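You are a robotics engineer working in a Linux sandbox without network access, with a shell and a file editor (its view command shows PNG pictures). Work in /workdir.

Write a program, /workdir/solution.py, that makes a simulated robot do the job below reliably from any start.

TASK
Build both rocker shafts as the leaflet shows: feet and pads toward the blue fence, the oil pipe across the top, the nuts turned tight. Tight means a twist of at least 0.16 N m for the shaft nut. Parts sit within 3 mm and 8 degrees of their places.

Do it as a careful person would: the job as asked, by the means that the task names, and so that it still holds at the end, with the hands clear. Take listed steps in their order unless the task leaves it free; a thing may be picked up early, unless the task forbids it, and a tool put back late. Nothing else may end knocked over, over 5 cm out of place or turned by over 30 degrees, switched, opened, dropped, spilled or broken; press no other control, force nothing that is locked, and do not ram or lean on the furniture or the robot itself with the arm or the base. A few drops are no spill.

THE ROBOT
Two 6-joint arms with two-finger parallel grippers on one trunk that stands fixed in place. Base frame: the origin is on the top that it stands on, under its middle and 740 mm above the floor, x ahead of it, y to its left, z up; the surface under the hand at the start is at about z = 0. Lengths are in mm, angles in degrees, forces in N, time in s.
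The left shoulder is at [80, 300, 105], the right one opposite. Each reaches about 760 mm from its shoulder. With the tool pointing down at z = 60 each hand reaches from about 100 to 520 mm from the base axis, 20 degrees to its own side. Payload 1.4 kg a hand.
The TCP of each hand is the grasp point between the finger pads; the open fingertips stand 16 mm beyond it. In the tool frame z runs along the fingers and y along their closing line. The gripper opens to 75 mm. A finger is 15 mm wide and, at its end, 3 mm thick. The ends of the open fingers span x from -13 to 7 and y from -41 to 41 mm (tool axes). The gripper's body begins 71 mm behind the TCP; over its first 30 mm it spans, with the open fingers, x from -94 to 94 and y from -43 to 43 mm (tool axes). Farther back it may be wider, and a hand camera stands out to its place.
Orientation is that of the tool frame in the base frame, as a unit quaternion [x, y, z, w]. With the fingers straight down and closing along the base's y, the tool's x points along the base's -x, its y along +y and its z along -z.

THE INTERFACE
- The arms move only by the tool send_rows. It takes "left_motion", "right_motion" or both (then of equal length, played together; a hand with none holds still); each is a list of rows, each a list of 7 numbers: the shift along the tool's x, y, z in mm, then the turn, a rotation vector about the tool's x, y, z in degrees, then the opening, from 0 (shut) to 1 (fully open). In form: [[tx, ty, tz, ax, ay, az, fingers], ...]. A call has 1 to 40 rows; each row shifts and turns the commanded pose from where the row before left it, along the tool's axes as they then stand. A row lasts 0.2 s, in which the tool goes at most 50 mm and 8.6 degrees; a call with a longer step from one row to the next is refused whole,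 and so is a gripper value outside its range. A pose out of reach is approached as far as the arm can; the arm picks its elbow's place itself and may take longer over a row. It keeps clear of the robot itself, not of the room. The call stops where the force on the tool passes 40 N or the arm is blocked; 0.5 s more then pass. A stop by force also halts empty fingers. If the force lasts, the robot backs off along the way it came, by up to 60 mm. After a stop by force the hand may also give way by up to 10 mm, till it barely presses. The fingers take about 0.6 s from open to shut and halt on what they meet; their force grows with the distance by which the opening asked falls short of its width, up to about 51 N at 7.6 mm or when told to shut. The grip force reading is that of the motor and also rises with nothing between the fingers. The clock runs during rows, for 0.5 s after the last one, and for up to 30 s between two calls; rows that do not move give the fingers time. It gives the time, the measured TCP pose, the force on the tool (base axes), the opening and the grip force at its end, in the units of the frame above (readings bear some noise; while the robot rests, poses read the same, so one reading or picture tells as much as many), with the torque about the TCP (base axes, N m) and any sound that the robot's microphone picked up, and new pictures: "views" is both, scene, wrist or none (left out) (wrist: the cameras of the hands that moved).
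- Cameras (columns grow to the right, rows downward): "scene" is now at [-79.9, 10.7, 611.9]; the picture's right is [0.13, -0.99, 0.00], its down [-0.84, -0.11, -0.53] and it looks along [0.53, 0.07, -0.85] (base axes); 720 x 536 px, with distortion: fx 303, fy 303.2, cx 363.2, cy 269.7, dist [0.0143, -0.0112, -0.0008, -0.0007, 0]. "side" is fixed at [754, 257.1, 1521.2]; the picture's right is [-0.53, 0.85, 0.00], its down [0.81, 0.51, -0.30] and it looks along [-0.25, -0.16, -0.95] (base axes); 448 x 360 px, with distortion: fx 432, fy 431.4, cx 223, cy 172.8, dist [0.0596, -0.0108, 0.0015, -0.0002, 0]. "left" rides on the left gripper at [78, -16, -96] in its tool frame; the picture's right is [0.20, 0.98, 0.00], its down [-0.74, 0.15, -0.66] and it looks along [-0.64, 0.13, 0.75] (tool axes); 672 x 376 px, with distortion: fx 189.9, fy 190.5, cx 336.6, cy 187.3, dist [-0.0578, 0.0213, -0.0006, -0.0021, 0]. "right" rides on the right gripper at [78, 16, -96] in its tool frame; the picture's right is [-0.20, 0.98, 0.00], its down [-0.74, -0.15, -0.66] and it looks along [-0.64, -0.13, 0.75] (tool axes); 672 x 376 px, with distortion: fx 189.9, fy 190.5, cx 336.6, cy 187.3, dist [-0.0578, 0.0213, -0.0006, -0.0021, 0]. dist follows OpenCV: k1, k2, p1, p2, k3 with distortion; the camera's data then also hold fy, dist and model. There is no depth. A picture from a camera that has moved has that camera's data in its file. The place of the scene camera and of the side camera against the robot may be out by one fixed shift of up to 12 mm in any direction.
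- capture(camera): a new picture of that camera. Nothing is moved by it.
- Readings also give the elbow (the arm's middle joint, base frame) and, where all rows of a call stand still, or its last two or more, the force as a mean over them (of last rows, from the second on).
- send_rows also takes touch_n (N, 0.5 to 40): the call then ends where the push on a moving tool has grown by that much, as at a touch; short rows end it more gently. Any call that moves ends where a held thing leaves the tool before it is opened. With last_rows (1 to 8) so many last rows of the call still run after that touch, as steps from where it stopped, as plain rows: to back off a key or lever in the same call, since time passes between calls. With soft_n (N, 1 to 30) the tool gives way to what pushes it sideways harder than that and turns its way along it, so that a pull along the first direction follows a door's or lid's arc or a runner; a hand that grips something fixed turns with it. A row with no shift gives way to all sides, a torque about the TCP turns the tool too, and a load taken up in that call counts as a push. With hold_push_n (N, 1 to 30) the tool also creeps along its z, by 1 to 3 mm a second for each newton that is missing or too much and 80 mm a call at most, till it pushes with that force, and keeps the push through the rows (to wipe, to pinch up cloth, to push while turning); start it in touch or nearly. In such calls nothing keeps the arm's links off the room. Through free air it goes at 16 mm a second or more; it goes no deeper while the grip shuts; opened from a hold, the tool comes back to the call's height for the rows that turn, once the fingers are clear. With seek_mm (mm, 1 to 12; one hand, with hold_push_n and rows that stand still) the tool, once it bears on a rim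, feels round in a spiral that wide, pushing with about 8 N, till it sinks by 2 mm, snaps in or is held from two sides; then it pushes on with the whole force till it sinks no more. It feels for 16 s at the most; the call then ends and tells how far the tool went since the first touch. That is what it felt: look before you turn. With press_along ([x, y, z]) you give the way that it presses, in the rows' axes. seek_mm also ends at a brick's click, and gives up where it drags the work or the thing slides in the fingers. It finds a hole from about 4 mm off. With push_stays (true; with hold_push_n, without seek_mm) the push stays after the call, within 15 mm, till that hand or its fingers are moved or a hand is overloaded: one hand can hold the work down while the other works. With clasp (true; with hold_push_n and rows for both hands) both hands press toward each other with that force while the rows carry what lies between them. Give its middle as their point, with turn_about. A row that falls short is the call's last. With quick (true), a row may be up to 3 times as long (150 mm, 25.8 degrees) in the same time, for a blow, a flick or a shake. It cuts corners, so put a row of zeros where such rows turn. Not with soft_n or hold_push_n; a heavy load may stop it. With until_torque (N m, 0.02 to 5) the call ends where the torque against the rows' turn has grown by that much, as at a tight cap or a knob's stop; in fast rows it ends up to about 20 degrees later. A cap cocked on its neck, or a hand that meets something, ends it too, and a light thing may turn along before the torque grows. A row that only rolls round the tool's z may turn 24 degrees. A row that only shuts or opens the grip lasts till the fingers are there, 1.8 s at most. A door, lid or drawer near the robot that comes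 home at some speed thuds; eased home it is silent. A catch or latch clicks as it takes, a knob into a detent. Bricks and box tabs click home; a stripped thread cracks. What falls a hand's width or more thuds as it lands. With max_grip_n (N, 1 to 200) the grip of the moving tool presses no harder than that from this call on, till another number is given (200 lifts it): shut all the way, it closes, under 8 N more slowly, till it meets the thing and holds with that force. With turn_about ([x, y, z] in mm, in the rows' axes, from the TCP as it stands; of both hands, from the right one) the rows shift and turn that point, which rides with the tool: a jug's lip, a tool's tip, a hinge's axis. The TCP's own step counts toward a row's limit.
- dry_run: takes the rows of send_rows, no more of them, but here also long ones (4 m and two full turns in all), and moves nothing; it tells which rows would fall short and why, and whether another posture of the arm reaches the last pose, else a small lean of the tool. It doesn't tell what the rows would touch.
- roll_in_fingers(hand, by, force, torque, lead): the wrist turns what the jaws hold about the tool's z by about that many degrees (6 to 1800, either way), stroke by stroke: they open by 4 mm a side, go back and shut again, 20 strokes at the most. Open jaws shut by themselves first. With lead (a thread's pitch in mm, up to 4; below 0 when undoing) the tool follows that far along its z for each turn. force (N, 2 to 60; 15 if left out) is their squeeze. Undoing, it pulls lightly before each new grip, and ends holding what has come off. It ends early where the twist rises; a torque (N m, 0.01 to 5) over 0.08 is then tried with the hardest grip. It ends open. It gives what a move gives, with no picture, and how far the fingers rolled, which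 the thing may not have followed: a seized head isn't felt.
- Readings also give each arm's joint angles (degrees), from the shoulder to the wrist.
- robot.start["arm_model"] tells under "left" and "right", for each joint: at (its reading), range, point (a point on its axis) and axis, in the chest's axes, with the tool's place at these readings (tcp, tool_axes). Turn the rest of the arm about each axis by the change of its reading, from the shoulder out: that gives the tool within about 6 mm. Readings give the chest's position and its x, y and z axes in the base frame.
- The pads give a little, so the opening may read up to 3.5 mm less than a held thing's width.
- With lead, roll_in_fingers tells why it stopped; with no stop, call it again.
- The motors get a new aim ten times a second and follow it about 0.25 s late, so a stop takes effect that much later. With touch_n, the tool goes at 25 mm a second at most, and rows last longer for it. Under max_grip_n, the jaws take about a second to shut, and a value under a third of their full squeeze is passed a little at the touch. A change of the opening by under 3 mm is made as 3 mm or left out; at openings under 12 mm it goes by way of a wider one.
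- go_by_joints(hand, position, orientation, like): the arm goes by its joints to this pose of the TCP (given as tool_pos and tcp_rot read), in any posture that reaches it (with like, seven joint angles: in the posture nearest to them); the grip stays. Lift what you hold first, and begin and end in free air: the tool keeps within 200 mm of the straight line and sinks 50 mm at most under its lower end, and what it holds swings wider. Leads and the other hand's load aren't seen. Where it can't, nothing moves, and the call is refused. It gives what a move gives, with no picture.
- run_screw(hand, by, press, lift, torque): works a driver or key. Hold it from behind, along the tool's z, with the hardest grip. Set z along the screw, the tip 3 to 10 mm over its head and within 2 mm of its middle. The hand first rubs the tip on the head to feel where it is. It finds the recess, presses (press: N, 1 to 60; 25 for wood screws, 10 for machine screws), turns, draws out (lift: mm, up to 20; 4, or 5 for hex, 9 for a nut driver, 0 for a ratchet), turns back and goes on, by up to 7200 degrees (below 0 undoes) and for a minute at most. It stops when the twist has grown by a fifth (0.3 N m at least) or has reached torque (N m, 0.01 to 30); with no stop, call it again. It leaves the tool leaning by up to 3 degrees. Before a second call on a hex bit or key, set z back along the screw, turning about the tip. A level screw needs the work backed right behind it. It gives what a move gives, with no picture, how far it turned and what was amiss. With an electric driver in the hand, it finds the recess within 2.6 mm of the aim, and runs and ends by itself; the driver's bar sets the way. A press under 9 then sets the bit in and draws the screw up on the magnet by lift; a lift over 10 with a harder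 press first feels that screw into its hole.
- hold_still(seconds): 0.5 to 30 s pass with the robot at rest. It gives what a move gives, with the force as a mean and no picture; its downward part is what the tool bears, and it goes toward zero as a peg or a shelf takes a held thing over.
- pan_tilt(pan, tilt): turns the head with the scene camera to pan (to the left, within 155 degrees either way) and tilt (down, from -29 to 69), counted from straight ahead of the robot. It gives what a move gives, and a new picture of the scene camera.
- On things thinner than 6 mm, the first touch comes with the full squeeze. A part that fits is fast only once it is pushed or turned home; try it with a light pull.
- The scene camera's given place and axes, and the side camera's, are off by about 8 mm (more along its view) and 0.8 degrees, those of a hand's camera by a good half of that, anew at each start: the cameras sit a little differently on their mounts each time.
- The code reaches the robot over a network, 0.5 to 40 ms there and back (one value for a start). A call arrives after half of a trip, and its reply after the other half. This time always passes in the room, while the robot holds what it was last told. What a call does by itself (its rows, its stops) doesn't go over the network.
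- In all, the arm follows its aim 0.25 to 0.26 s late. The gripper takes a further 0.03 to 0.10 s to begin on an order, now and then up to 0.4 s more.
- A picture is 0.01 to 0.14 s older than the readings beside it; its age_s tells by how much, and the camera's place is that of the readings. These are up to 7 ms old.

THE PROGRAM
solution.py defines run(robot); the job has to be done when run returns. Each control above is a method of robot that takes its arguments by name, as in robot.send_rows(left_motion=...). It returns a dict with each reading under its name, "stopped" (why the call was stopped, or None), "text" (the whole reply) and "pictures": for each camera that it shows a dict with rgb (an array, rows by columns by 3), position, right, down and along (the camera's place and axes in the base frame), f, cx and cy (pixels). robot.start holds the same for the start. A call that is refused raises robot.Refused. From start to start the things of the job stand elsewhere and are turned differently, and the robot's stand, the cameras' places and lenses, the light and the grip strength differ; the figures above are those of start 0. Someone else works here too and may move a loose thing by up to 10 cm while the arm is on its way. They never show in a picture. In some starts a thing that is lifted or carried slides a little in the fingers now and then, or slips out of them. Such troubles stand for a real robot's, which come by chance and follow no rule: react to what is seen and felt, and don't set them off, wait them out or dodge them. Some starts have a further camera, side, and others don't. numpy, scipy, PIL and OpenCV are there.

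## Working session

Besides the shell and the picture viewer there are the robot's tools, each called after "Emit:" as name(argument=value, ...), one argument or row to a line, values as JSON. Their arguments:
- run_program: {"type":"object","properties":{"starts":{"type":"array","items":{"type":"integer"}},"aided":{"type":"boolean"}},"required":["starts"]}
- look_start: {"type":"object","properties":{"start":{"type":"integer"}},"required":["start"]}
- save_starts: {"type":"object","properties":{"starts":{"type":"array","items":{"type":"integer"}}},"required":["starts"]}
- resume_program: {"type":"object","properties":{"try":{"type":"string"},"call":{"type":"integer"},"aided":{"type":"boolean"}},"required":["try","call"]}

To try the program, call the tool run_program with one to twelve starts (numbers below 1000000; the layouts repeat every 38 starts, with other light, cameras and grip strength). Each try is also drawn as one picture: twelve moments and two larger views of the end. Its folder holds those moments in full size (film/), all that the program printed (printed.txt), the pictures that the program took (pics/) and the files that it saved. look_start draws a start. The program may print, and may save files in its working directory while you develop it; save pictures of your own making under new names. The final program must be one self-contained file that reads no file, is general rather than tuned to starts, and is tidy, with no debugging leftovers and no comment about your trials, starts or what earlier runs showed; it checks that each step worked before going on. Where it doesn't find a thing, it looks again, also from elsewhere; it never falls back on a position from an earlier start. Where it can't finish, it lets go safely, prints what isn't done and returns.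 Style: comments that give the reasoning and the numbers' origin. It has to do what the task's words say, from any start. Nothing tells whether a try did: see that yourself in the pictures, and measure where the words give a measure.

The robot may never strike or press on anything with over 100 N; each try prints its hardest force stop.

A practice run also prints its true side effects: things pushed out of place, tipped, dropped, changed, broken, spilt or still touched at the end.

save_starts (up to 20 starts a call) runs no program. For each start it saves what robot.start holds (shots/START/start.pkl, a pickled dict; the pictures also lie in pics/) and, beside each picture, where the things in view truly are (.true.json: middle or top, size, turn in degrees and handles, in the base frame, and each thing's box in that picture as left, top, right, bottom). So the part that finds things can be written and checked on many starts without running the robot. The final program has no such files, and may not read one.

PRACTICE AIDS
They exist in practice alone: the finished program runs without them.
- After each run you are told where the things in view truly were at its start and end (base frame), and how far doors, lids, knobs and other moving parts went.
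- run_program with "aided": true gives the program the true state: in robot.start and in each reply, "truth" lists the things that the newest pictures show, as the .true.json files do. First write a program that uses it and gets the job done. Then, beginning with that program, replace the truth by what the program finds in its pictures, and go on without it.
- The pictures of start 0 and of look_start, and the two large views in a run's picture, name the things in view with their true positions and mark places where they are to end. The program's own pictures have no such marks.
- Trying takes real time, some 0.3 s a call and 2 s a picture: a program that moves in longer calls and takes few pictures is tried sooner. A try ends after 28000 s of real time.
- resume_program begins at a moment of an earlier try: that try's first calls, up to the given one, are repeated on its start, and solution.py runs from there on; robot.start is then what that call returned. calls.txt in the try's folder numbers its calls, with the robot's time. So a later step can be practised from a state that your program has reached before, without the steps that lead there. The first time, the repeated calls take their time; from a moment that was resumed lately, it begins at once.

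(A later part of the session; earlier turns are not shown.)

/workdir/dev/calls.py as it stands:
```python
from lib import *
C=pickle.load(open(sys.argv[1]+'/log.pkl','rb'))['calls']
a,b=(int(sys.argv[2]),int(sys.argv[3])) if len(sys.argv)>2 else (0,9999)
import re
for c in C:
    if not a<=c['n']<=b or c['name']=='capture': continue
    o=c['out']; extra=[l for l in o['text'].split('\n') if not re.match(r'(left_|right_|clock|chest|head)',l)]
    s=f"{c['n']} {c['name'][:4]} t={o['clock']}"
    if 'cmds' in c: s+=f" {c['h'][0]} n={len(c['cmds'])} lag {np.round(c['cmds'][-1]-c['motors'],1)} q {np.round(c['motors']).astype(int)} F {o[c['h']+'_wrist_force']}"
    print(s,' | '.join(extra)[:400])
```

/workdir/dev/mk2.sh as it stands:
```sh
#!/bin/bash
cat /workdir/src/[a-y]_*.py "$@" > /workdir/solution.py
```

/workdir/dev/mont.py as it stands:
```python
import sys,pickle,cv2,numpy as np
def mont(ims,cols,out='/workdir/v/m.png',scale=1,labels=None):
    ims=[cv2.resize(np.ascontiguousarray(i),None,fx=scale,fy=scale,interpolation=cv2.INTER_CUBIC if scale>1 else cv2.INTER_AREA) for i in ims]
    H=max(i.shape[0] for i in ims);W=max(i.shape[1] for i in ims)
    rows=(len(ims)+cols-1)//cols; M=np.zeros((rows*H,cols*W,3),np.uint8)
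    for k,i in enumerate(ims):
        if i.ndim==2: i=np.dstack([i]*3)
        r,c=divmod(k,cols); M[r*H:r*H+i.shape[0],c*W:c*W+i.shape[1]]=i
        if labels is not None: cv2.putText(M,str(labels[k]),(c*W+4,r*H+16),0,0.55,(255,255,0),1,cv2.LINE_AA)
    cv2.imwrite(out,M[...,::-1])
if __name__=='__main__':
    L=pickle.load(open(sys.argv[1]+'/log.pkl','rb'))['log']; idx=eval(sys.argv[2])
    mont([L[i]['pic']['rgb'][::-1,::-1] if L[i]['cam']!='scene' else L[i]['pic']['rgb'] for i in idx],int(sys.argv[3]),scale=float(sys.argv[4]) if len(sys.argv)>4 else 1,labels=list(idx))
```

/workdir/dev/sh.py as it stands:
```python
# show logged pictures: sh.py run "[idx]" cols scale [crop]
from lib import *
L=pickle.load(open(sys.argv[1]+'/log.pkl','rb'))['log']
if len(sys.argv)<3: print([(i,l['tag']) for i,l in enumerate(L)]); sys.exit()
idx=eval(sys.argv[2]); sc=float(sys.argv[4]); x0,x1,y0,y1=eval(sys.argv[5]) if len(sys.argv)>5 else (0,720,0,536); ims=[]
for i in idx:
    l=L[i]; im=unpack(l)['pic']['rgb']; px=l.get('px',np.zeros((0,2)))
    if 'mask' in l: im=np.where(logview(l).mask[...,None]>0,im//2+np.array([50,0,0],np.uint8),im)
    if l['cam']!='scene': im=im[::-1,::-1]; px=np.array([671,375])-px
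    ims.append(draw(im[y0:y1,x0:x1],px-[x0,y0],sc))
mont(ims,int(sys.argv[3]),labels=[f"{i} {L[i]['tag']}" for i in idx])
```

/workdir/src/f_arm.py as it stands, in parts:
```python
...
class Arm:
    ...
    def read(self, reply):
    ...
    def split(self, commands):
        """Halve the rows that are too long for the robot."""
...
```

```bash
cd /workdir/dev; cut -c1-200 ../runs/025_start22/notes.txt; export OMP_NUM_THREADS=1; python sh.py ../runs/025_start22 "[0,1,2,3,4,5]" 3 1.6 "(150,500,60,330)"
```

```text
   0 p-1  SNAP 122 2 clock []
   0 p-1  lookout left 0.84 235.62
 126 p0     fixture [-0.4  1.4  1.4 -0.2  0.2  0. ] 0.62 279
 126 p0     seated washer 62.00 [0.7 0.5 0.5 0. ] 0.36 19 colour 0.34
 126 p0   lookout left 0.88 95.96
 128 p1     fixture [-0.2 -0.5  0.1 -0.1 -0.1  0.1] 0.75 266
 128 p1     seated washer 62.00 [-0.6 -1.  -1.9 -0. ] 0.41 20 colour 0.64
 131 p2     fixture [ 1.  -0.6 -0.3  0.1  0.   0.1] 0.69 229
 135 p2     push 55.00 [-1.4 -1.1  0.8  0.3 -0.6 -0.8] [-2.1  0.3  4.8]
 136 p2   lookout left 0.76 315.87
 139 p3     fixture [-0.2 -0.2 -1.1 -0.1 -0.1 -0.2] 0.70 234
 139 p3     seated washer 62.00 [-0.2 -0.4 -0.1 -0. ] 0.90 20 colour 0.00
 139 p3   SNAP 139 3 clock [375.4]
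 139 p3   survey []
 139 p3   plan washer [25, 24, 24]
 139 p3     chosen 24.72 left [452.8 -70.8] pitch 40 heading -0.00 to [362.4  40.4] -59.40 drop 16.10
 142 p4     see washer [-0.4 -0.1 -0.5  0.  -0.  -0.   1.9  0.8  0. ] 0.87 colour 0.00
 148 p5     see washer [ 0.5  0.  -0.1 -0.  -0.   0.   1.2  0.2  0. ] 0.86 colour False
 152 p5     grasp off [-1.6  0.3 -2.  -0.2 -0.3  0. ]
 153 p5     gap 29.70
 155 p6     load [ 0.3 -0.  -0.2 -0.   1.3  0. ] 0.85 12.36 slid [-0.1 -0.1 -1.2  0.  -8.3 -0. ] 0.64 7.80
 157 p7     load [ 0.  -0.  -0.3  0.   0.4 -0. ] 0.80 10.87 slid [-0.1 -0.1 -0.9  0.1 -9.1 -0. ] 0.67 9.12
 157 p7     fixture [-0.4 -0.  -0.7 -0.   0.   0.1] 0.69 107
 160 p8     load [-0.   0.   0.2 -0.  -0.2 -0. ] 0.77 8.25 slid [  0.1  -0.   -0.4  -0.  -11.   -0. ] 0.65 6.92
 160 p8     fixture [ 0.3 -0.5  0.9  0.  -0.1 -0.1] 0.75 133
 165 p8     entry [  1.5   2.8 129.4   0.2  -1.    0.4] [ 4.1 -3.1  2.5]
 166 p8     down 103.75 [  1.9   0.1 106.4   0.2  -0.2  -0.1] [1.4 0.5 2.6]
 167 p8     down 78.10 [ 1.6  0.4 79.2  0.3 -0.3 -0.3] [-0.6 -2.   2.1]
 170 p8   lookout left 0.85 243.23
 173 p9     fixture [-0.6  1.   0.5 -0.3 -0.  -0.5] 0.71 130
 173 p9     seated washer 62.00 [-0.4 -0.4 -0.5 -0. ] 0.90 19 colour 0.00
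 173 p9   SNAP 173 4 clock [434.7]
```

View /workdir/v/m.png

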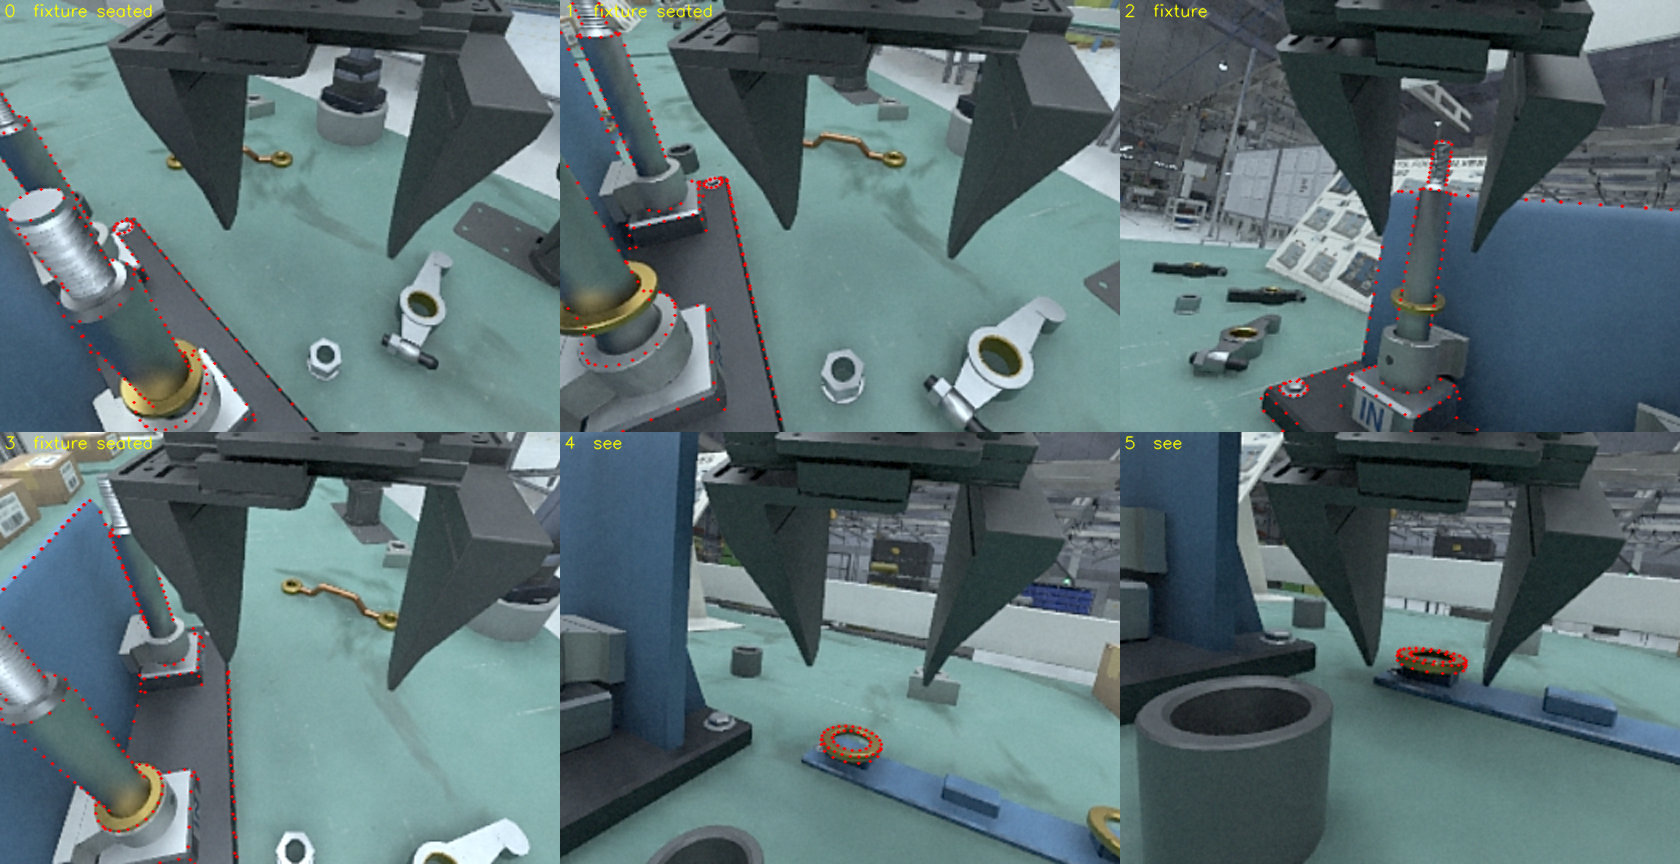

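```bash
cd /workdir/dev; ./mk2.sh h.py e15.py; cat > mon.sh <<'EOF'
#!/bin/bash
for i in $(seq 1 ${1:-240}); do echo "$(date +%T) $(cat /sys/fs/cgroup/memory.current 2>/dev/null) $(ps -eo rss,pcpu,comm | grep -i python | awk '{printf "%d/%s ",$1/1024,$2}')"; sleep 15; done > /tmp/mon.txt
EOF
chmod +x mon.sh; (setsid ./mon.sh >/dev/null 2>&1 &) ; free -m
```

```text
               total        used        free      shared  buff/cache   available
Mem:            3984         322        3500          13         392        3662
Swap:              0           0           0
```

Emit:
run_program(
  starts=[76,77,80,81,84,93,94,99],
)

```text
start 76: the program ran to its end; ended at 2025 s after 952 calls; force stops 0; side effects: none; picture: runs/026_start76/film.png
truly, at the start (base frame, mm): shaft pedestal middle [134.0, -130.0, 11.0], turned -16.0 degrees; thrust washer middle [450.0, -127.0, 14.0], turned -90.0 degrees; inlet rocker middle [592.0, -18.0, 8.0], turned 168.0 degrees; spacer sleeve middle [536.0, -386.0, 12.0], turned -102.0 degrees; inlet rocker middle [264.0, 412.0, 8.0], turned 99.0 degrees; thrust washer middle [450.0, -189.0, 14.0], turned -90.0 degrees; shaft pedestal middle [183.0, -224.0, 11.0], turned -79.0 degrees; shaft pedestal middle [553.0, -175.0, 11.0], turned 27.0 degrees; thrust washer middle [450.0, -251.0, 14.0], turned -90.0 degrees; exhaust rocker middle [99.0, 154.0, 8.0], turned 36.0 degrees; spacer sleeve middle [372.0, -162.0, 12.0], turned 86.0 degrees; exhaust rocker middle [279.0, 248.0, 8.0], turned 47.0 degrees; thrust washer middle [450.0, -313.0, 14.0], turned -90.0 degrees; shaft pedestal middle [282.0, -332.0, 11.0], turned -14.0 degrees; oil pipe middle [170.0, -12.0, 12.0], turned 139.0 degrees;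 shaft nut middle [523.0, 48.0, 8.0], turned -61.0 degrees
truly, at the end (base frame, mm): shaft pedestal middle [366.0, 115.0, 51.0], turned -91.0 degrees; thrust washer middle [360.0, -15.0, 64.0], turned -90.0 degrees; inlet rocker middle [361.0, 124.0, 114.0], turned -90.0 degrees; spacer sleeve middle [360.0, -15.0, 94.0], turned -85.0 degrees; inlet rocker middle [361.0, 123.0, 74.0], turned -85.0 degrees; thrust washer middle [360.0, 115.0, 64.0], turned -75.0 degrees; shaft pedestal middle [366.0, 115.0, 137.0], turned -91.0 degrees; shaft pedestal middle [366.0, -15.0, 137.0], turned -91.0 degrees; thrust washer middle [360.0, -15.0, 124.0], turned -45.0 degrees; exhaust rocker middle [361.0, -11.0, 114.0], turned -93.0 degrees; spacer sleeve middle [360.0, 115.0, 94.0], turned 131.0 degrees; exhaust rocker middle [361.0, -11.0, 74.0], turned -91.0 degrees; thrust washer middle [360.0, 115.0, 124.0], turned -44.0 degrees; shaft pedestal middle [366.0, -15.0, 51.0], turned -90.0 degrees; oil pipe middle [360.0, 50.0, 161.0], turned 89.0 degrees; shaft nut middle [360.0, 115.0, 166.0], turned -18.0 degrees
Trying again, as the pedestal isn't where it was.
A nut is tight, at 0.43 N m.
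A nut is tight, at 0.35 N m.

start 77: the program ran to its end; ended at 2629 s after 1147 calls; force stops 0; side effects: none; picture: runs/026_start77/film.png
truly, at the start (base frame, mm): shaft pedestal middle [263.0, 140.0, 11.0], turned 119.0 degrees; thrust washer middle [450.0, -127.0, 14.0], turned -90.0 degrees; inlet rocker middle [271.0, 421.0, 8.0], turned -134.0 degrees; spacer sleeve middle [117.0, -102.0, 12.0], turned 88.0 degrees; inlet rocker middle [526.0, 52.0, 8.0], turned 22.0 degrees; thrust washer middle [450.0, -189.0, 14.0], turned -90.0 degrees; shaft pedestal middle [347.0, -238.0, 11.0], turned -149.0 degrees; shaft pedestal middle [234.0, -265.0, 11.0], turned -22.0 degrees; thrust washer middle [450.0, -251.0, 14.0], turned -90.0 degrees; exhaust rocker middle [126.0, 75.0, 8.0], turned 126.0 degrees; spacer sleeve middle [659.0, -108.0, 12.0], turned 68.0 degrees; exhaust rocker middle [290.0, 287.0, 8.0], turned 167.0 degrees; thrust washer middle [450.0, -313.0, 14.0], turned -90.0 degrees; shaft pedestal middle [605.0, -270.0, 11.0], turned -88.0 degrees; oil pipe middle [264.0, -35.0, 12.0], turned 70.0 degrees; shaft nut middle [490.0, -49.0, 8.0], turned 14.0 degrees
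truly, at the end (base frame, mm): shaft pedestal middle [366.0, 115.0, 137.0], turned -91.0 degrees; thrust washer middle [360.0, -15.0, 124.0], turned -60.0 degrees; inlet rocker middle [361.0, 123.0, 74.0], turned -87.0 degrees; spacer sleeve middle [360.0, 115.0, 94.0], turned -121.0 degrees; inlet rocker middle [361.0, 123.0, 114.0], turned -90.0 degrees; thrust washer middle [360.0, 115.0, 64.0], turned -61.0 degrees; shaft pedestal middle [366.0, 115.0, 51.0], turned -91.0 degrees; shaft pedestal middle [366.0, -15.0, 137.0], turned -91.0 degrees; thrust washer middle [360.0, 115.0, 124.0], turned -45.0 degrees; exhaust rocker middle [361.0, -11.0, 74.0], turned -91.0 degrees; spacer sleeve middle [360.0, -15.0, 94.0], turned 178.0 degrees; exhaust rocker middle [361.0, -11.0, 114.0], turned -89.0 degrees; thrust washer middle [360.0, -15.0, 64.0], turned -75.0 degrees; shaft pedestal middle [366.0, -15.0, 51.0], turned -90.0 degrees; oil pipe middle [360.0, 50.0, 161.0], turned 90.0 degrees; shaft nut middle [360.0, 115.0, 166.0], turned -17.0 degrees
Trying again, as the inlet rocker isn't where it was.
Trying again, as the fingers met something beside the sleeve.
Trying again, as the right arm can't reach there.
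Trying again, as no nut can be reached.
Trying again, as the nut isn't on its stud.
Trying again, as the nut isn't on its stud.
A nut is tight, at 0.43 N m.
Trying again, as no nut can be reached.
Trying again, as no nut can be reached.
Trying again, as no nut can be reached.
Trying again, as no nut can be reached.
Trying again, as no nut can be reached.
Trying again, as no nut can be reached.
Trying again, as no nut can be reached.
Trying again, as no nut can be reached.
Trying again, as no nut can be reached.
Trying again, as no nut can be reached.
Stopped, as the nut couldn't be fitted. Not fitted: nut.

start 80: the program ran to its end; ended at 2237 s after 1045 calls; force stops 0; side effects: none; picture: runs/026_start80/film.png
truly, at the start (base frame, mm): shaft pedestal middle [197.0, 67.0, 11.0], turned 57.0 degrees; thrust washer middle [450.0, -27.0, 14.0], turned -90.0 degrees; inlet rocker middle [280.0, 355.0, 8.0], turned -86.0 degrees; spacer sleeve middle [338.0, -102.0, 12.0], turned 155.0 degrees; inlet rocker middle [160.0, 270.0, 8.0], turned 80.0 degrees; thrust washer middle [450.0, -89.0, 14.0], turned -90.0 degrees; shaft pedestal middle [454.0, -338.0, 11.0], turned -110.0 degrees; shaft pedestal middle [378.0, -258.0, 11.0], turned 94.0 degrees; thrust washer middle [450.0, -151.0, 14.0], turned -90.0 degrees; exhaust rocker middle [480.0, 387.0, 8.0], turned 44.0 degrees; spacer sleeve middle [277.0, -48.0, 12.0], turned 70.0 degrees; exhaust rocker middle [180.0, 495.0, 8.0], turned -16.0 degrees; thrust washer middle [450.0, -213.0, 14.0], turned -90.0 degrees; shaft pedestal middle [551.0, 68.0, 11.0], turned -55.0 degrees; oil pipe middle [507.0, 207.0, 12.0], turned 32.0 degrees; shaft nut middle [247.0, 264.0, 8.0],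 turned 72.0 degrees
truly, at the end (base frame, mm): shaft pedestal middle [366.0, 215.0, 137.0], turned -92.0 degrees; thrust washer middle [360.0, 215.0, 64.0], turned -106.0 degrees; inlet rocker middle [361.0, 223.0, 74.0], turned -88.0 degrees; spacer sleeve middle [360.0, 85.0, 94.0], turned 125.0 degrees; inlet rocker middle [362.0, 223.0, 114.0], turned -91.0 degrees; thrust washer middle [360.0, 215.0, 124.0], turned -136.0 degrees; shaft pedestal middle [366.0, 85.0, 51.0], turned -90.0 degrees; shaft pedestal middle [366.0, 85.0, 137.0], turned -88.0 degrees; thrust washer middle [360.0, 85.0, 64.0], turned -70.0 degrees; exhaust rocker middle [362.0, 89.0, 114.0], turned -92.0 degrees; spacer sleeve middle [360.0, 215.0, 94.0], turned 73.0 degrees; exhaust rocker middle [361.0, 89.0, 74.0], turned -90.0 degrees; thrust washer middle [360.0, 85.0, 124.0], turned -138.0 degrees; shaft pedestal middle [366.0, 215.0, 51.0], turned -91.0 degrees; oil pipe middle [361.0, 150.0, 161.0], turned -90.0 degrees; shaft nut middle [360.0, 85.0, 166.0], turned 44.0 degrees
Trying again, as the right arm was stopped: stopped in row 6 (right hand): the held thing left the tool; the commanded pose is now the measured one.
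Trying again, as the fingers missed the inlet rocker.
Trying again, as no pipe is in sight.
A nut is tight, at 0.33 N m.
A nut is tight, at 0.41 N m.

start 81: the program ran to its end; ended at 2822 s after 1306 calls; force stops 0; side effects: none; picture: runs/026_start81/film.png
truly, at the start (base frame, mm): shaft pedestal middle [179.0, 216.0, 11.0], turned 5.0 degrees; thrust washer middle [450.0, -27.0, 14.0], turned -90.0 degrees; inlet rocker middle [401.0, 626.0, 8.0], turned 128.0 degrees; spacer sleeve middle [510.0, -54.0, 12.0], turned -67.0 degrees; inlet rocker middle [433.0, 300.0, 8.0], turned 11.0 degrees; thrust washer middle [450.0, -89.0, 14.0], turned -90.0 degrees; shaft pedestal middle [471.0, -312.0, 11.0], turned -103.0 degrees; shaft pedestal middle [240.0, 110.0, 11.0], turned 2.0 degrees; thrust washer middle [450.0, -151.0, 14.0], turned -90.0 degrees; exhaust rocker middle [274.0, 246.0, 8.0], turned -131.0 degrees; spacer sleeve middle [580.0, -153.0, 12.0], turned 153.0 degrees; exhaust rocker middle [320.0, 434.0, 8.0], turned -118.0 degrees; thrust washer middle [450.0, -213.0, 14.0], turned -90.0 degrees; shaft pedestal middle [328.0, -157.0, 11.0], turned -101.0 degrees; oil pipe middle [169.0, -66.0, 12.0], turned 105.0 degrees; shaft nut middle [470.0, 191.0, 8.0], turned -107.0 degrees
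truly, at the end (base frame, mm): shaft pedestal middle [366.0, 85.0, 137.0], turned -92.0 degrees; thrust washer middle [360.0, 215.0, 64.0], turned -108.0 degrees; inlet rocker middle [361.0, 223.0, 74.0], turned -88.0 degrees; spacer sleeve middle [360.0, 215.0, 94.0], turned -80.0 degrees; inlet rocker middle [361.0, 224.0, 114.0], turned -89.0 degrees; thrust washer middle [360.0, 85.0, 64.0], turned -104.0 degrees; shaft pedestal middle [366.0, 215.0, 137.0], turned -91.0 degrees; shaft pedestal middle [366.0, 85.0, 51.0], turned -92.0 degrees; thrust washer middle [360.0, 215.0, 124.0], turned -74.0 degrees; exhaust rocker middle [362.0, 89.0, 74.0], turned -94.0 degrees; spacer sleeve middle [360.0, 85.0, 94.0], turned 131.0 degrees; exhaust rocker middle [361.0, 89.0, 114.0], turned -91.0 degrees; thrust washer middle [360.0, 85.0, 124.0], turned -46.0 degrees; shaft pedestal middle [366.0, 215.0, 51.0], turned -91.0 degrees; oil pipe middle [359.0, 150.0, 161.0], turned 90.0 degrees; shaft nut middle [360.0, 215.0, 166.0], turned -143.0 degrees
Trying again, as the left arm was stopped: stopped in row 9 (left hand): the held thing left the tool; the commanded pose is now the measured one.
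Trying again, as the left arm was stopped: stopped in row 6 (left hand): the held thing left the tool; the commanded pose is now the measured one.
Trying again, as the left arm was stopped: stopped in row 4 (left hand): the held thing left the tool; the commanded pose is now the measured one.
Trying again, as the left arm fell short.
Trying again, as the nut isn't on its stud.
A nut is tight, at 0.50 N m.
Trying again, as the fingers met something beside the nut.
A nut is tight, at 0.35 N m.

start 84: the program ran to its end; ended at 3536 s after 1508 calls; force stops 0; side effects: none; picture: runs/026_start84/film.png
truly, at the start (base frame, mm): shaft pedestal middle [377.0, -64.0, 11.0], turned -180.0 degrees; thrust washer middle [450.0, -27.0, 14.0], turned -90.0 degrees; inlet rocker middle [179.0, 355.0, 8.0], turned 129.0 degrees; spacer sleeve middle [274.0, 6.0, 12.0], turned -40.0 degrees; inlet rocker middle [555.0, 165.0, 8.0], turned -158.0 degrees; thrust washer middle [450.0, -89.0, 14.0], turned -90.0 degrees; shaft pedestal middle [166.0, -9.0, 11.0], turned 116.0 degrees; shaft pedestal middle [276.0, 210.0, 11.0], turned -36.0 degrees; thrust washer middle [450.0, -151.0, 14.0], turned -90.0 degrees; exhaust rocker middle [425.0, 533.0, 8.0], turned 89.0 degrees; spacer sleeve middle [604.0, -35.0, 12.0], turned -116.0 degrees; exhaust rocker middle [115.0, 512.0, 8.0], turned -130.0 degrees; thrust washer middle [450.0, -213.0, 14.0], turned -90.0 degrees; shaft pedestal middle [275.0, -145.0, 11.0], turned -110.0 degrees; oil pipe middle [436.0, 360.0, 12.0], turned 159.0 degrees; shaft nut middle [174.0, 180.0, 8.0], turned -102.0 degrees
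truly, at the end (base frame, mm): shaft pedestal middle [377.0, -64.0, 11.0], turned -180.0 degrees; thrust washer middle [360.0, 215.0, 64.0], turned -105.0 degrees; inlet rocker middle [361.0, 223.0, 114.0], turned -90.0 degrees; spacer sleeve middle [360.0, 215.0, 94.0], turned -53.0 degrees; inlet rocker middle [361.0, 223.0, 74.0], turned -86.0 degrees; thrust washer middle [450.0, -89.0, 14.0], turned -90.0 degrees; shaft pedestal middle [366.0, 215.0, 51.0], turned -90.0 degrees; shaft pedestal middle [276.0, 210.0, 11.0], turned -36.0 degrees; thrust washer middle [360.0, 85.0, 64.0], turned -130.0 degrees; exhaust rocker middle [360.0, 89.0, 74.0], turned -82.0 degrees; spacer sleeve middle [360.0, 85.0, 94.0], turned -58.0 degrees; exhaust rocker middle [309.0, 17.0, 16.0], turned -41.0 degrees; thrust washer middle [450.0, -213.0, 14.0], turned -90.0 degrees; shaft pedestal middle [366.0, 85.0, 51.0], turned -90.0 degrees; oil pipe middle [436.0, 360.0, 12.0], turned 159.0 degrees; shaft nut middle [174.0, 180.0, 8.0], turned -102.0 degrees
Trying again, as no inlet rocker can be reached.
Trying again, as the sleeve doesn't go on.
Trying again, as the left arm was stopped: stopped in row 7 (left hand): the held thing left the tool; the commanded pose is now the measured one.
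Trying again, as the exhaust rocker isn't on its seat.
Trying again, as the exhaust rocker isn't on its seat.
Trying again, as the exhaust rocker isn't on its seat.
Trying again, as the exhaust rocker isn't on its seat.
Trying again, as the exhaust rocker isn't on its seat.
Trying again, as the exhaust rocker isn't on its seat.
Trying again, as the exhaust rocker isn't on its seat.
Trying again, as the exhaust rocker isn't on its seat.
Trying again, as no exhaust rocker is in sight.
Stopped, as the exhaust rocker couldn't be fitted. Not fitted: exhaust rocker, washer, washer, pedestal, pedestal, pipe, nut, nut.

start 93: the program ran to its end; ended at 116 s after 43 calls; force stops 1, the hardest at 40 N; side effects: none; picture: runs/026_start93/film.png
truly, at the start (base frame, mm): shaft pedestal middle [432.0, 55.0, 11.0], turned 46.0 degrees; thrust washer middle [299.0, -54.0, 14.0], turned -135.0 degrees; inlet rocker middle [222.0, 347.0, 8.0], turned 94.0 degrees; spacer sleeve middle [361.0, -65.0, 12.0], turned -179.0 degrees; inlet rocker middle [551.0, 294.0, 8.0], turned -57.0 degrees; thrust washer middle [255.0, -98.0, 14.0], turned -135.0 degrees; shaft pedestal middle [277.0, -233.0, 11.0], turned 61.0 degrees; shaft pedestal middle [367.0, -151.0, 11.0], turned 47.0 degrees; thrust washer middle [211.0, -142.0, 14.0], turned -135.0 degrees; exhaust rocker middle [525.0, 567.0, 8.0], turned -115.0 degrees; spacer sleeve middle [110.0, 59.0, 12.0], turned 62.0 degrees; exhaust rocker middle [685.0, 349.0, 8.0], turned -175.0 degrees; thrust washer middle [168.0, -186.0, 14.0], turned -135.0 degrees; shaft pedestal middle [160.0, 224.0, 11.0], turned -37.0 degrees; oil pipe middle [591.0, 152.0, 12.0], turned 57.0 degrees; shaft nut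 middle [542.0, 401.0, 8.0], turned -158.0 degrees
truly, at the end (base frame, mm): shaft pedestal middle [432.0, 55.0, 11.0], turned 46.0 degrees; thrust washer middle [299.0, -54.0, 14.0], turned -135.0 degrees; inlet rocker middle [222.0, 347.0, 8.0], turned 94.0 degrees; spacer sleeve middle [361.0, -65.0, 12.0], turned -179.0 degrees; inlet rocker middle [551.0, 294.0, 8.0], turned -57.0 degrees; thrust washer middle [255.0, -98.0, 14.0], turned -135.0 degrees; shaft pedestal middle [277.0, -233.0, 11.0], turned 61.0 degrees; shaft pedestal middle [367.0, -151.0, 11.0], turned 47.0 degrees; thrust washer middle [211.0, -142.0, 14.0], turned -135.0 degrees; exhaust rocker middle [525.0, 567.0, 8.0], turned -115.0 degrees; spacer sleeve middle [110.0, 59.0, 12.0], turned 62.0 degrees; exhaust rocker middle [685.0, 349.0, 8.0], turned -175.0 degrees; thrust washer middle [168.0, -186.0, 14.0], turned -135.0 degrees; shaft pedestal middle [160.0, 224.0, 11.0], turned -37.0 degrees; oil pipe middle [591.0, 152.0, 12.0], turned 57.0 degrees; shaft nut middle [542.0, 401.0, 8.0], turned -158.0 degrees
Stopped, as the right arm was stopped: stopped in row 37 (right hand): the force on the tool passed its limit at 40 N (the readings are from after the stop); the commanded pose is now the measured one. Not fitted: pedestal, pedestal, washer, washer, inlet rocker, exhaust rocker, sleeve, sleeve, inlet rocker, exhaust rocker, washer, washer, pedestal, pedestal, pipe, nut, nut.

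start 94: the program ran to its end; ended at 2192 s after 1048 calls; force stops 0; side effects: none; picture: runs/026_start94/film.png
truly, at the start (base frame, mm): shaft pedestal middle [373.0, -152.0, 11.0], turned -125.0 degrees; thrust washer middle [450.0, -127.0, 14.0], turned -90.0 degrees; inlet rocker middle [153.0, 84.0, 8.0], turned 2.0 degrees; spacer sleeve middle [168.0, -209.0, 12.0], turned -116.0 degrees; inlet rocker middle [317.0, 437.0, 8.0], turned -63.0 degrees; thrust washer middle [450.0, -189.0, 14.0], turned -90.0 degrees; shaft pedestal middle [313.0, -309.0, 11.0], turned 50.0 degrees; shaft pedestal middle [262.0, -94.0, 11.0], turned 163.0 degrees; thrust washer middle [450.0, -251.0, 14.0], turned -90.0 degrees; exhaust rocker middle [282.0, 198.0, 8.0], turned 73.0 degrees; spacer sleeve middle [382.0, -344.0, 12.0], turned -61.0 degrees; exhaust rocker middle [422.0, 341.0, 8.0], turned 88.0 degrees; thrust washer middle [450.0, -313.0, 14.0], turned -90.0 degrees; shaft pedestal middle [223.0, -276.0, 11.0], turned 85.0 degrees; oil pipe middle [553.0, 27.0, 12.0], turned -171.0 degrees; shaft nut middle [213.0, 214.0, 8.0], turned 47.0 degrees
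truly, at the end (base frame, mm): shaft pedestal middle [366.0, 115.0, 51.0], turned -90.0 degrees; thrust washer middle [360.0, 115.0, 124.0], turned -59.0 degrees; inlet rocker middle [361.0, 123.0, 74.0], turned -90.0 degrees; spacer sleeve middle [360.0, 115.0, 94.0], turned 6.0 degrees; inlet rocker middle [361.0, 123.0, 114.0], turned -89.0 degrees; thrust washer middle [360.0, 115.0, 64.0], turned -75.0 degrees; shaft pedestal middle [366.0, 115.0, 137.0], turned -90.0 degrees; shaft pedestal middle [366.0, -15.0, 51.0], turned -89.0 degrees; thrust washer middle [360.0, -15.0, 64.0], turned -75.0 degrees; exhaust rocker middle [361.0, -11.0, 114.0], turned -91.0 degrees; spacer sleeve middle [360.0, -15.0, 94.0], turned 48.0 degrees; exhaust rocker middle [361.0, -11.0, 74.0], turned -90.0 degrees; thrust washer middle [360.0, -15.0, 124.0], turned 45.0 degrees; shaft pedestal middle [366.0, -15.0, 137.0], turned -89.0 degrees; oil pipe middle [359.0, 51.0, 161.0], turned 90.0 degrees; shaft nut middle [360.0, 115.0, 166.0], turned -17.0 degrees
Trying again, as the sleeve isn't where it was.
A nut is tight, at 0.35 N m.
A nut is tight, at 0.36 N m.

start 99: the program ran to its end; ended at 2485 s after 1145 calls; force stops 0; side effects: none; picture: runs/026_start99/film.png
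truly, at the start (base frame, mm): shaft pedestal middle [296.0, -436.0, 11.0], turned 56.0 degrees; thrust washer middle [450.0, -327.0, 14.0], turned -90.0 degrees; inlet rocker middle [182.0, 134.0, 8.0], turned 110.0 degrees; spacer sleeve middle [205.0, -192.0, 12.0], turned 126.0 degrees; inlet rocker middle [111.0, -124.0, 8.0], turned 136.0 degrees; thrust washer middle [450.0, -389.0, 14.0], turned -90.0 degrees; shaft pedestal middle [487.0, -234.0, 11.0], turned 80.0 degrees; shaft pedestal middle [640.0, -262.0, 11.0], turned 46.0 degrees; thrust washer middle [450.0, -451.0, 14.0], turned -90.0 degrees; exhaust rocker middle [346.0, 283.0, 8.0], turned 36.0 degrees; spacer sleeve middle [570.0, -582.0, 12.0], turned 143.0 degrees; exhaust rocker middle [325.0, 128.0, 8.0], turned 45.0 degrees; thrust washer middle [450.0, -513.0, 14.0], turned -90.0 degrees; shaft pedestal middle [209.0, -285.0, 11.0], turned 132.0 degrees; oil pipe middle [119.0, -464.0, 12.0], turned 94.0 degrees; shaft nut middle [520.0, -138.0, 8.0], turned 77.0 degrees
truly, at the end (base frame, mm): shaft pedestal middle [366.0, -85.0, 51.0], turned -89.0 degrees; thrust washer middle [360.0, -215.0, 64.0], turned -104.0 degrees; inlet rocker middle [361.0, -77.0, 74.0], turned -88.0 degrees; spacer sleeve middle [360.0, -215.0, 94.0], turned 156.0 degrees; inlet rocker middle [361.0, -77.0, 114.0], turned -90.0 degrees; thrust washer middle [360.0, -85.0, 124.0], turned -14.0 degrees; shaft pedestal middle [366.0, -85.0, 137.0], turned -90.0 degrees; shaft pedestal middle [366.0, -215.0, 51.0], turned -89.0 degrees; thrust washer middle [360.0, -215.0, 124.0], turned -40.0 degrees; exhaust rocker middle [362.0, -211.0, 74.0], turned -93.0 degrees; spacer sleeve middle [360.0, -85.0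, 94.0], turned 165.0 degrees; exhaust rocker middle [361.0, -211.0, 114.0], turned -88.0 degrees; thrust washer middle [360.0, -85.0, 64.0], turned -89.0 degrees; shaft pedestal middle [366.0, -215.0, 137.0], turned -87.0 degrees; oil pipe middle [360.0, -150.0, 161.0], turned 90.0 degrees; shaft nut middle [360.0, -215.0, 166.0], turned -18.0 degrees
Trying again, as the right arm was stopped: stopped in row 7 (right hand): the held thing left the tool; the commanded pose is now the measured one.
Trying again, as the right arm was stopped: stopped in row 10 (right hand): the held thing left the tool; the commanded pose is now the measured one.
Trying again, as the right arm was stopped: stopped in row 6 (right hand): the held thing left the tool; the commanded pose is now the measured one.
A nut is tight, at 0.42 N m.
A nut is tight, at 0.48 N m.
```

```bash
awk 'NR%12==1' /tmp/mon.txt | cut -c1-150; cd /workdir/runs; for s in 76 77 80 81 84 93 94 99; do echo "== $s"; grep -E "TROUBLE" 026_start$s/notes.txt | cut -c1-110 | awk '!(substr($0,11) in seen) || 1' | head -9; done
```

```text
== 76
 109 p30  TROUBLE the pedestal isn't where it was
== 77
 187 p50  TROUBLE the inlet rocker isn't where it was
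 333 p82  TROUBLE the fingers met something beside the sleeve
 361 p91  TROUBLE the right arm can't reach there
 810 p196 TROUBLE no nut can be reached
 955 p215 TROUBLE the nut isn't on its stud
 980 p223 TROUBLE the nut isn't on its stud
1026 p233 TROUBLE no nut can be reached
1043 p238 TROUBLE no nut can be reached
1056 p243 TROUBLE no nut can be reached
== 80
  85 p26  TROUBLE the right arm was stopped: stopped in row 6 (right hand): the held thing left the tool; the 
 324 p78  TROUBLE the fingers missed the inlet rocker
 639 p158 TROUBLE no pipe is in sight
== 81
 187 p48  TROUBLE the left arm was stopped: stopped in row 9 (left hand): the held thing left the tool; the co
 220 p58  TROUBLE the left arm was stopped: stopped in row 6 (left hand): the held thing left the tool; the co
 467 p107 TROUBLE the left arm was stopped: stopped in row 4 (left hand): the held thing left the tool; the co
 861 p199 TROUBLE the left arm fell short
 886 p207 TROUBLE the nut isn't on its stud
1092 p233 TROUBLE the fingers met something beside the nut
== 84
 226 p68  TROUBLE no inlet rocker can be reached
 426 p115 TROUBLE the sleeve doesn't go on
 607 p156 TROUBLE the left arm was stopped: stopped in row 7 (left hand): the held thing left the tool; the co
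 710 p188 TROUBLE the exhaust rocker isn't on its seat
 814 p220 TROUBLE the exhaust rocker isn't on its seat
 912 p252 TROUBLE the exhaust rocker isn't on its seat
1008 p284 TROUBLE the exhaust rocker isn't on its seat
1106 p316 TROUBLE the exhaust rocker isn't on its seat
1206 p348 TROUBLE the exhaust rocker isn't on its seat
== 93
== 94
 266 p65  TROUBLE the sleeve isn't where it was
== 99
  58 p20  TROUBLE the right arm was stopped: stopped in row 7 (right hand): the held thing left the tool; the 
 215 p54  TROUBLE the right arm was stopped: stopped in row 10 (right hand): the held thing left the tool; the
 363 p87  TROUBLE the right arm was stopped: stopped in row 6 (right hand): the held thing left the tool; the awk: fatal: cannot open file `/tmp/mon.txt' for reading: No such file or directory
```

```bash
cd /workdir/dev; export OMP_NUM_THREADS=1; cat > slips.py <<'EOF'
from lib import *
import re
for run in sys.argv[1:]:
    D=pickle.load(open(run+'/log.pkl','rb')); C=D['calls']; N=open(run+'/notes.txt').read().split('\n')
    for i,c in enumerate(C):
        if c['out'].get('stopped') and 'left the tool' in c['out']['stopped']:
            h='left' if '(left' in c['out']['stopped'] else 'right'
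            g=[k for k in range(i) if C[k]['name']=='send_rows' and h+'_motion' in C[k]['args'] and C[k]['args'][h+'_motion'][-1][6]>0][-1]+1
            last=[n for n in N if n and int(n.split()[0])<=c['n'] and (' plan ' in n or 'shift' in n or 'chosen' in n)][-2:]
            print(run[-11:],c['n'],last[0].split()[3],last[1].split()[2],'calls after grip',i-g,'dt %.1f'%(c['out']['clock']-C[g]['out']['clock']),c['out']['stopped'][11:17],'of',len(c['args'][h+'_motion']),'grip at',np.round(C[g]['out'][h+'_tool_pos']),'lost at',np.round(c['out'][h+'_tool_pos']))
EOF
python slips.py ../runs/024_start20 ../runs/026_start*
```

```text
Traceback (most recent call last):
  File "/workdir/dev/slips.py", line 10, in <module>
    print(run[-11:],c['n'],last[0].split()[3],last[1].split()[2],'calls after grip',i-g,'dt %.1f'%(c['out']['clock']-C[g]['out']['clock']),c['out']['stopped'][11:17],'of',len(c['args'][h+'_motion']),'grip at',np.round(C[g]['out'][h+'_tool_pos']),'lost at',np.round(c['out'][h+'_tool_pos']))
                                                                                                                     ~~~~~~~~~~~^^^^^^^^^
KeyError: 'clock'
```

```bash
cd /workdir/runs; cat > ../dev/ctx.sh <<'EOF'
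#!/bin/bash
# ctx.sh run first last : notes between two call numbers
awk -v a=$2 -v b=$3 '$1>=a && $1<=b' /workdir/runs/$1/notes.txt | grep -v "${4:-  found}" | cut -c1-${5:-190}
EOF
chmod +x ../dev/ctx.sh; ../dev/ctx.sh 026_start93 0 50 xxx; ../dev/ctx.sh 026_start77 175 190;  ../dev/ctx.sh 026_start77 322 362; ../dev/ctx.sh 026_start77 800 835
```

```text
  13 p4   find 0.70 [370.9 139.9]
  13 p4     found was(220,-133)1.22 was(176,-176)1.22 was(264,-90)1.19 was(308,-47)1.16 inl(233,358)1.11 pip(603,157)1.11 ped(290,-227)1.09 ped(167,223)1.04 sle(119,65)0.98 ped(380,-147)0.97
  13 p4     found was(173,-171)1.23 was(216,-128)1.23 was(260,-85)1.19 was(304,-42)1.18 ped(287,-221)1.09 ped(164,228)1.03 pip(599,161)1.00 ped(376,-142)0.99 sle(116,70)0.98 sle(365,-52)0.88
  13 p4     found was(222,-139)1.22 was(179,-182)1.20 was(266,-96)1.20 was(310,-53)1.16 pip(605,151)1.15 ped(293,-233)1.12 ped(169,217)1.07 sle(121,59)1.00 ped(383,-153)0.96 sle(370,-64)0.86
  13 p4     found was(252,-83)1.21 was(296,-40)1.19 ped(158,229)1.08 sle(109,71)1.05 sle(357,-51)0.90 inl(554,295)0.84 nut(362,433)0.78 exh(681,358)0.77 nut(224,313)0.74 nut(543,409)0.60 exh
  13 p4     found was(175,-187)1.23 was(219,-144)1.23 was(263,-101)1.19 was(306,-58)1.19 ped(290,-238)1.09 ped(379,-158)0.93 sle(367,-68)0.89 sle(442,42)0.55 exh(-22,-682)0.53
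  13 p4   calibrate left 30
  16 p5     fixture [-7.4 11.  -0.6 -2.3  0.2  2.2] 0.66 331
  18 p6     fixture [ 5.6 -1.1 -2.1 -0.2  0.2  0.7] 0.67 292
  20 p7     fixture [ 0.1  1.7  0.2  0.1 -0.   0.1] 0.70 251
  20 p7     found inl(233,362)1.21 ped(166,226)1.06
  22 p8     fixture [ 0.2  0.3 -0.5  0.1 -0.1 -0.1] 0.67 342
  22 p8     found inl(566,290)0.90 was(640,208)0.80
  24 p9     fixture [ 1.1  0.3 -1.   0.1 -0.1  0.2] 0.68 253
  24 p9     found inl(233,362)1.16
  24 p9   calibrate right 15
  28 p10    fixture [-7.6 -2.9  6.3  3.  -0.   3.3] 0.57 430
  30 p11    fixture [-4.3  2.9 -2.6 -0.3 -0.3  0.7] 0.53 417
  32 p12    fixture [-0.8  2.  -2.  -0.4 -0.2  0.5] 0.63 356
  34 p13    fixture [ 1.4  0.2 -0.2  0.2  0.7  0.4] 0.60 388
  34 p13    found sle(119,65)0.81
  36 p14    fixture [ 0.2 -1.9 -0.8  0.   0.  -0. ] 0.61 456
  36 p14    found ped(446,55)0.99 ped(168,224)0.82
  38 p15    fixture [-1.2  1.  -0.8 -0.1  0.2  0. ] 0.62 320
  38 p15    found inl(234,361)1.06
  38 p15  survey [('ped', 4, 2, 4), ('inl', 2, 1, 2), ('exh', 3, 0, 2), ('sle', 3, 1, 2), ('nut', 2, 0, 2)]
  38 p15  lookout right 0.89 1240.98
  39 p15  STOP stopped in row 37 (right hand): the force on the tool passed its limit at 40 N (the readings are from after the stop); the commanded pose is now the measured one
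 175 p48    entry [  1.5   1.7 128.5   0.1  -0.8   0.1] [5.3 4.1 3.6]
 176 p48    down 109.31 [  2.2  -0.2 109.2   0.2  -0.6  -0.1] [1.6 1.1 3. ]
 177 p48    down 90.10 [ 2.3  0.  90.5  0.2 -0.4 -0.1] [ 2.1 -0.3  1.9]
 180 p48  lookout right 0.86 0.00
 182 p49    fixture [ 0.1 -0.5  0.4  0.1 -0.1  0.2] 0.72 257
 182 p49    seated washer 62.00 [-0.1 -0.6 -0.9 -0. ] 0.88 20 colour 0.00
 182 p49  SNAP 182 4 clock [388.8]
 182 p49  survey []
 182 p49  plan inlet rocker [None, None]
 182 p49    shift 16.66 left [269.4 418.7] lean 0.00 tool [-0.2  0.  -1. ] at [ 1.9  0.  17.8] skew [-0.  -0.  -0.1] gap 54.00 to [391.2 418.6   0. ] lean 0.00
 187 p50    see inlet rocker [-0.2  0.6 -0.2 -0.1 -0.1  0.   7.2 -8.5 -0.7] 0.01 colour 0.02
 187 p50  TROUBLE the inlet rocker isn't where it was
 323 p79  lookout left 0.89 0.00
 325 p80    fixture [ 0.1  0.2 -0.1  0.  -0.  -0. ] 0.64 208
 325 p80    seated sleeve 82.00 [ 0.1 -0.2 -0.3 -0. ] 0.36 29 colour 0.00
 325 p80  lookout left 0.87 154.77
 327 p81    fixture [ 0.4  0.4  0.6 -0.  -0.1 -0.1] 0.64 204
 327 p81    seated sleeve 82.00 [ 0.2 -0.1 -0.2  0. ] 0.64 28 colour 0.00
 327 p81  SNAP 327 7 clock [699.7]
 327 p81  survey []
 327 p81  plan sleeve [16]
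 327 p81    chosen 15.99 right [ 670.  -106.2] pitch 45 heading -0.00 to [367.1 -14.7] 0.31 drop 0.00
 332 p82    see sleeve [ 0.2  0.   0.1  0.  -0.  -0.   5.7  0.6  0. ] 0.82 colour 0.00
 333 p82  TROUBLE the fingers met something beside the sleeve
 350 p87  lookout right 0.47 972.50
 354 p88    fixture [ 0.5 -0.6 -0.2 -0.   0.1  0. ] 0.65 126
 354 p88    seated sleeve 82.00 [-0.3 -0.4 -0.6 -0. ] 0.05 28 colour 0.00
 354 p88  lookout right 0.80 290.82
 356 p89    fixture [ 0.4 -0.1  0.9 -0.1 -0.  -0. ] 0.52 219
 356 p89    seated sleeve 82.00 [-0.1 -0.3  0.1  0. ] 0.15 26 colour 0.00
 356 p89  survey [('sle', 0, 0, 1)]
 356 p89  lookout right 0.09 422.35
 358 p90    fixture [0. 0. 0. 0. 0. 0.] 0.00 0
 358 p90  survey []
 358 p90  survey []
 358 p90  plan sleeve [13]
 358 p90    chosen 13.12 right [ 672.2 -104.7] pitch 45 heading -0.00 to [367.1 -14.7] 0.31 drop 0.00
 361 p91    see sleeve [ 0.1 -0.  -0.   0.  -0.  -0.   4.2  1.7  0. ] 0.80 colour 0.00
 361 p91  TROUBLE the right arm can't reach there
 800 p191   fixture [-1.3 -0.4  0.3 -0.  -0.2  0. ] 0.84 24
 800 p191 survey [('nut', 2, 1, 2)]
 800 p191 lookout left 0.07 224.10
 802 p192   fixture [-0.3  0.3  0.  -0.1 -0.  -0.1] 0.70 54
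 802 p192 survey [('nut', 2, 1, 2)]
 802 p192 lookout left 0.07 485.30
 804 p193   fixture [-0.   0.3 -0.6 -0.1 -0.2 -0.1] 0.76 106
 804 p193 survey [('nut', 2, 1, 2)]
 804 p193 lookout left 0.07 359.28
 806 p194   fixture [ 0.  -0.2 -0.4  0.  -0.  -0. ] 0.77 62
 806 p194 survey [('nut', 2, 1, 2)]
 806 p194 lookout left 0.07 128.85
 808 p195   fixture [-0.4  0.1  0.  -0.  -0.1 -0.1] 0.82 19
 808 p195 survey [('nut', 2, 1, 2)]
 808 p195 lookout left 0.07 357.19
 810 p196   fixture [ 0.4 -0.2  0.8 -0.1 -0.2  0. ] 0.61 206
 810 p196 plan nut [None]
 810 p196 TROUBLE no nut can be reached
 827 p201 survey [('nut', 2, 1, 2)]
 827 p201 lookout left 0.06 934.25
 830 p202   fixture [ 0.3  0.7 -0.9 -0.1 -0.1 -0. ] 0.78 139
 830 p202 survey []
 830 p202 survey []
 830 p202 plan nut [26, None]
 830 p202   chosen 26.00 left [255.  103.5] pitch 20 heading -0.00 to [366.4 115.3] -29.69 drop 0.00
 833 p203   see nut [ 0.   0.   0.1 -0.  -0.   0.   0.3  0.1  1.5] 0.59 colour 0.00
```

```bash
cd /workdir/dev; export OMP_NUM_THREADS=1; sed -i "s/if c\['out'\].get('stopped') and/if c['name']=='send_rows' and c['out'].get('stopped') and/; s/C\[g\]\['out'\]\['clock'\]/C[g]['out'].get('clock',0)/" slips.py; python - <<'EOF'
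import pickle
D=pickle.load(open('/workdir/runs/024_start20/log.pkl','rb')); C=D['calls']
for c in C:
    if 472<=c['n']<=476: print(c['n'],c['name'],list(c['out'].keys())[:4], {k:(len(v),v[-1][6]) for k,v in c['args'].items() if 'motion' in k})
EOF
python calls.py ../runs/026_start93 37 43 | cut -c1-330; python calls.py ../runs/026_start77 330 334 | cut -c1-130
```

```text
472 send_rows ['stopped', 'text', 'clock', 'left_tool_pos'] {'right_motion': (10, 0.72)}
473 capture ['stopped', 'text', 'taken'] {}
474 send_rows ['stopped', 'text', 'clock', 'left_tool_pos'] {'right_motion': (2, 0.0)}
475 send_rows ['stopped', 'text', 'clock', 'left_tool_pos'] {'right_motion': (10, 0.0)}
476 go_by_joints ['stopped', 'text', 'clock', 'left_tool_pos'] {}
37 send t=100.9 r n=12 lag [ 0.5 -0.6  2.5 -0.9  1.   0.7] q [74 46 31 74 19 31] F [-0.9, -7.4, -4.0] right joints allow a turn about the tool's z of: [80.0, -30.0]
39 send t=110.0 right joints allow a turn about the tool's z of: [20.0, -60.0] | stops so far: 1, the hardest at 40 N | stopped in row 37 (right hand): the force on the tool passed its limit at 40 N (the readings are from after the stop); the commanded pose is now the measured one
40 go_b t=110.8 r n=42 lag [-23.5  13.7  18.3  -5.4   7.5   0.5] q [-77  29  40  83 -13 -51] F [0.4, -1.2, 3.9] stops so far: 1, the hardest at 40 N
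41 go_b t=111.5 stops so far: 1, the hardest at 40 N
42 send t=112.4 r n=2 lag [-0.1 -0.2  0.5 -0.3  0.  -0. ] q [-77  29  39  83 -13 -51] F [-0.2, 0.4, 0.1] right joints allow a turn about the tool's z of: [20.0, -60.0] | stops so far: 1, the hardest at 40 N
43 send t=116.4 r n=17 lag [-0.7 -0.9  0.7  0.4  0.8  0.6] q [-100  -10  100   85    0    0] F [1.1, -4.4, 2.6] right joints allow a turn about the tool's z of: [110.0, -110.0] | stops so far: 1, the hardest at 40 N
330 send t=716.1 r n=29 lag [ 0.   0.4  1.1 -1.9  0.4  0.3] q [19 60 37 43  3  0] F [-6.8, -3.0, -0.2] right joints allow a turn a
331 send t=717.2 r n=2 lag [ 0.1  0.3  1.4 -2.1  0.3  0.4] q [19 60 36 43  3  0] F [-7.7, -3.0, -0.9] right joints allow a turn ab
333 send t=720.2 r n=11 lag [-0.3  0.3  0.7 -1.9 -0.4  0.6] q [18 64 35 39  2  0] F [-5.7, -1.7, 0.0] right joints allow a turn ab
334 go_b t=720.9 
```

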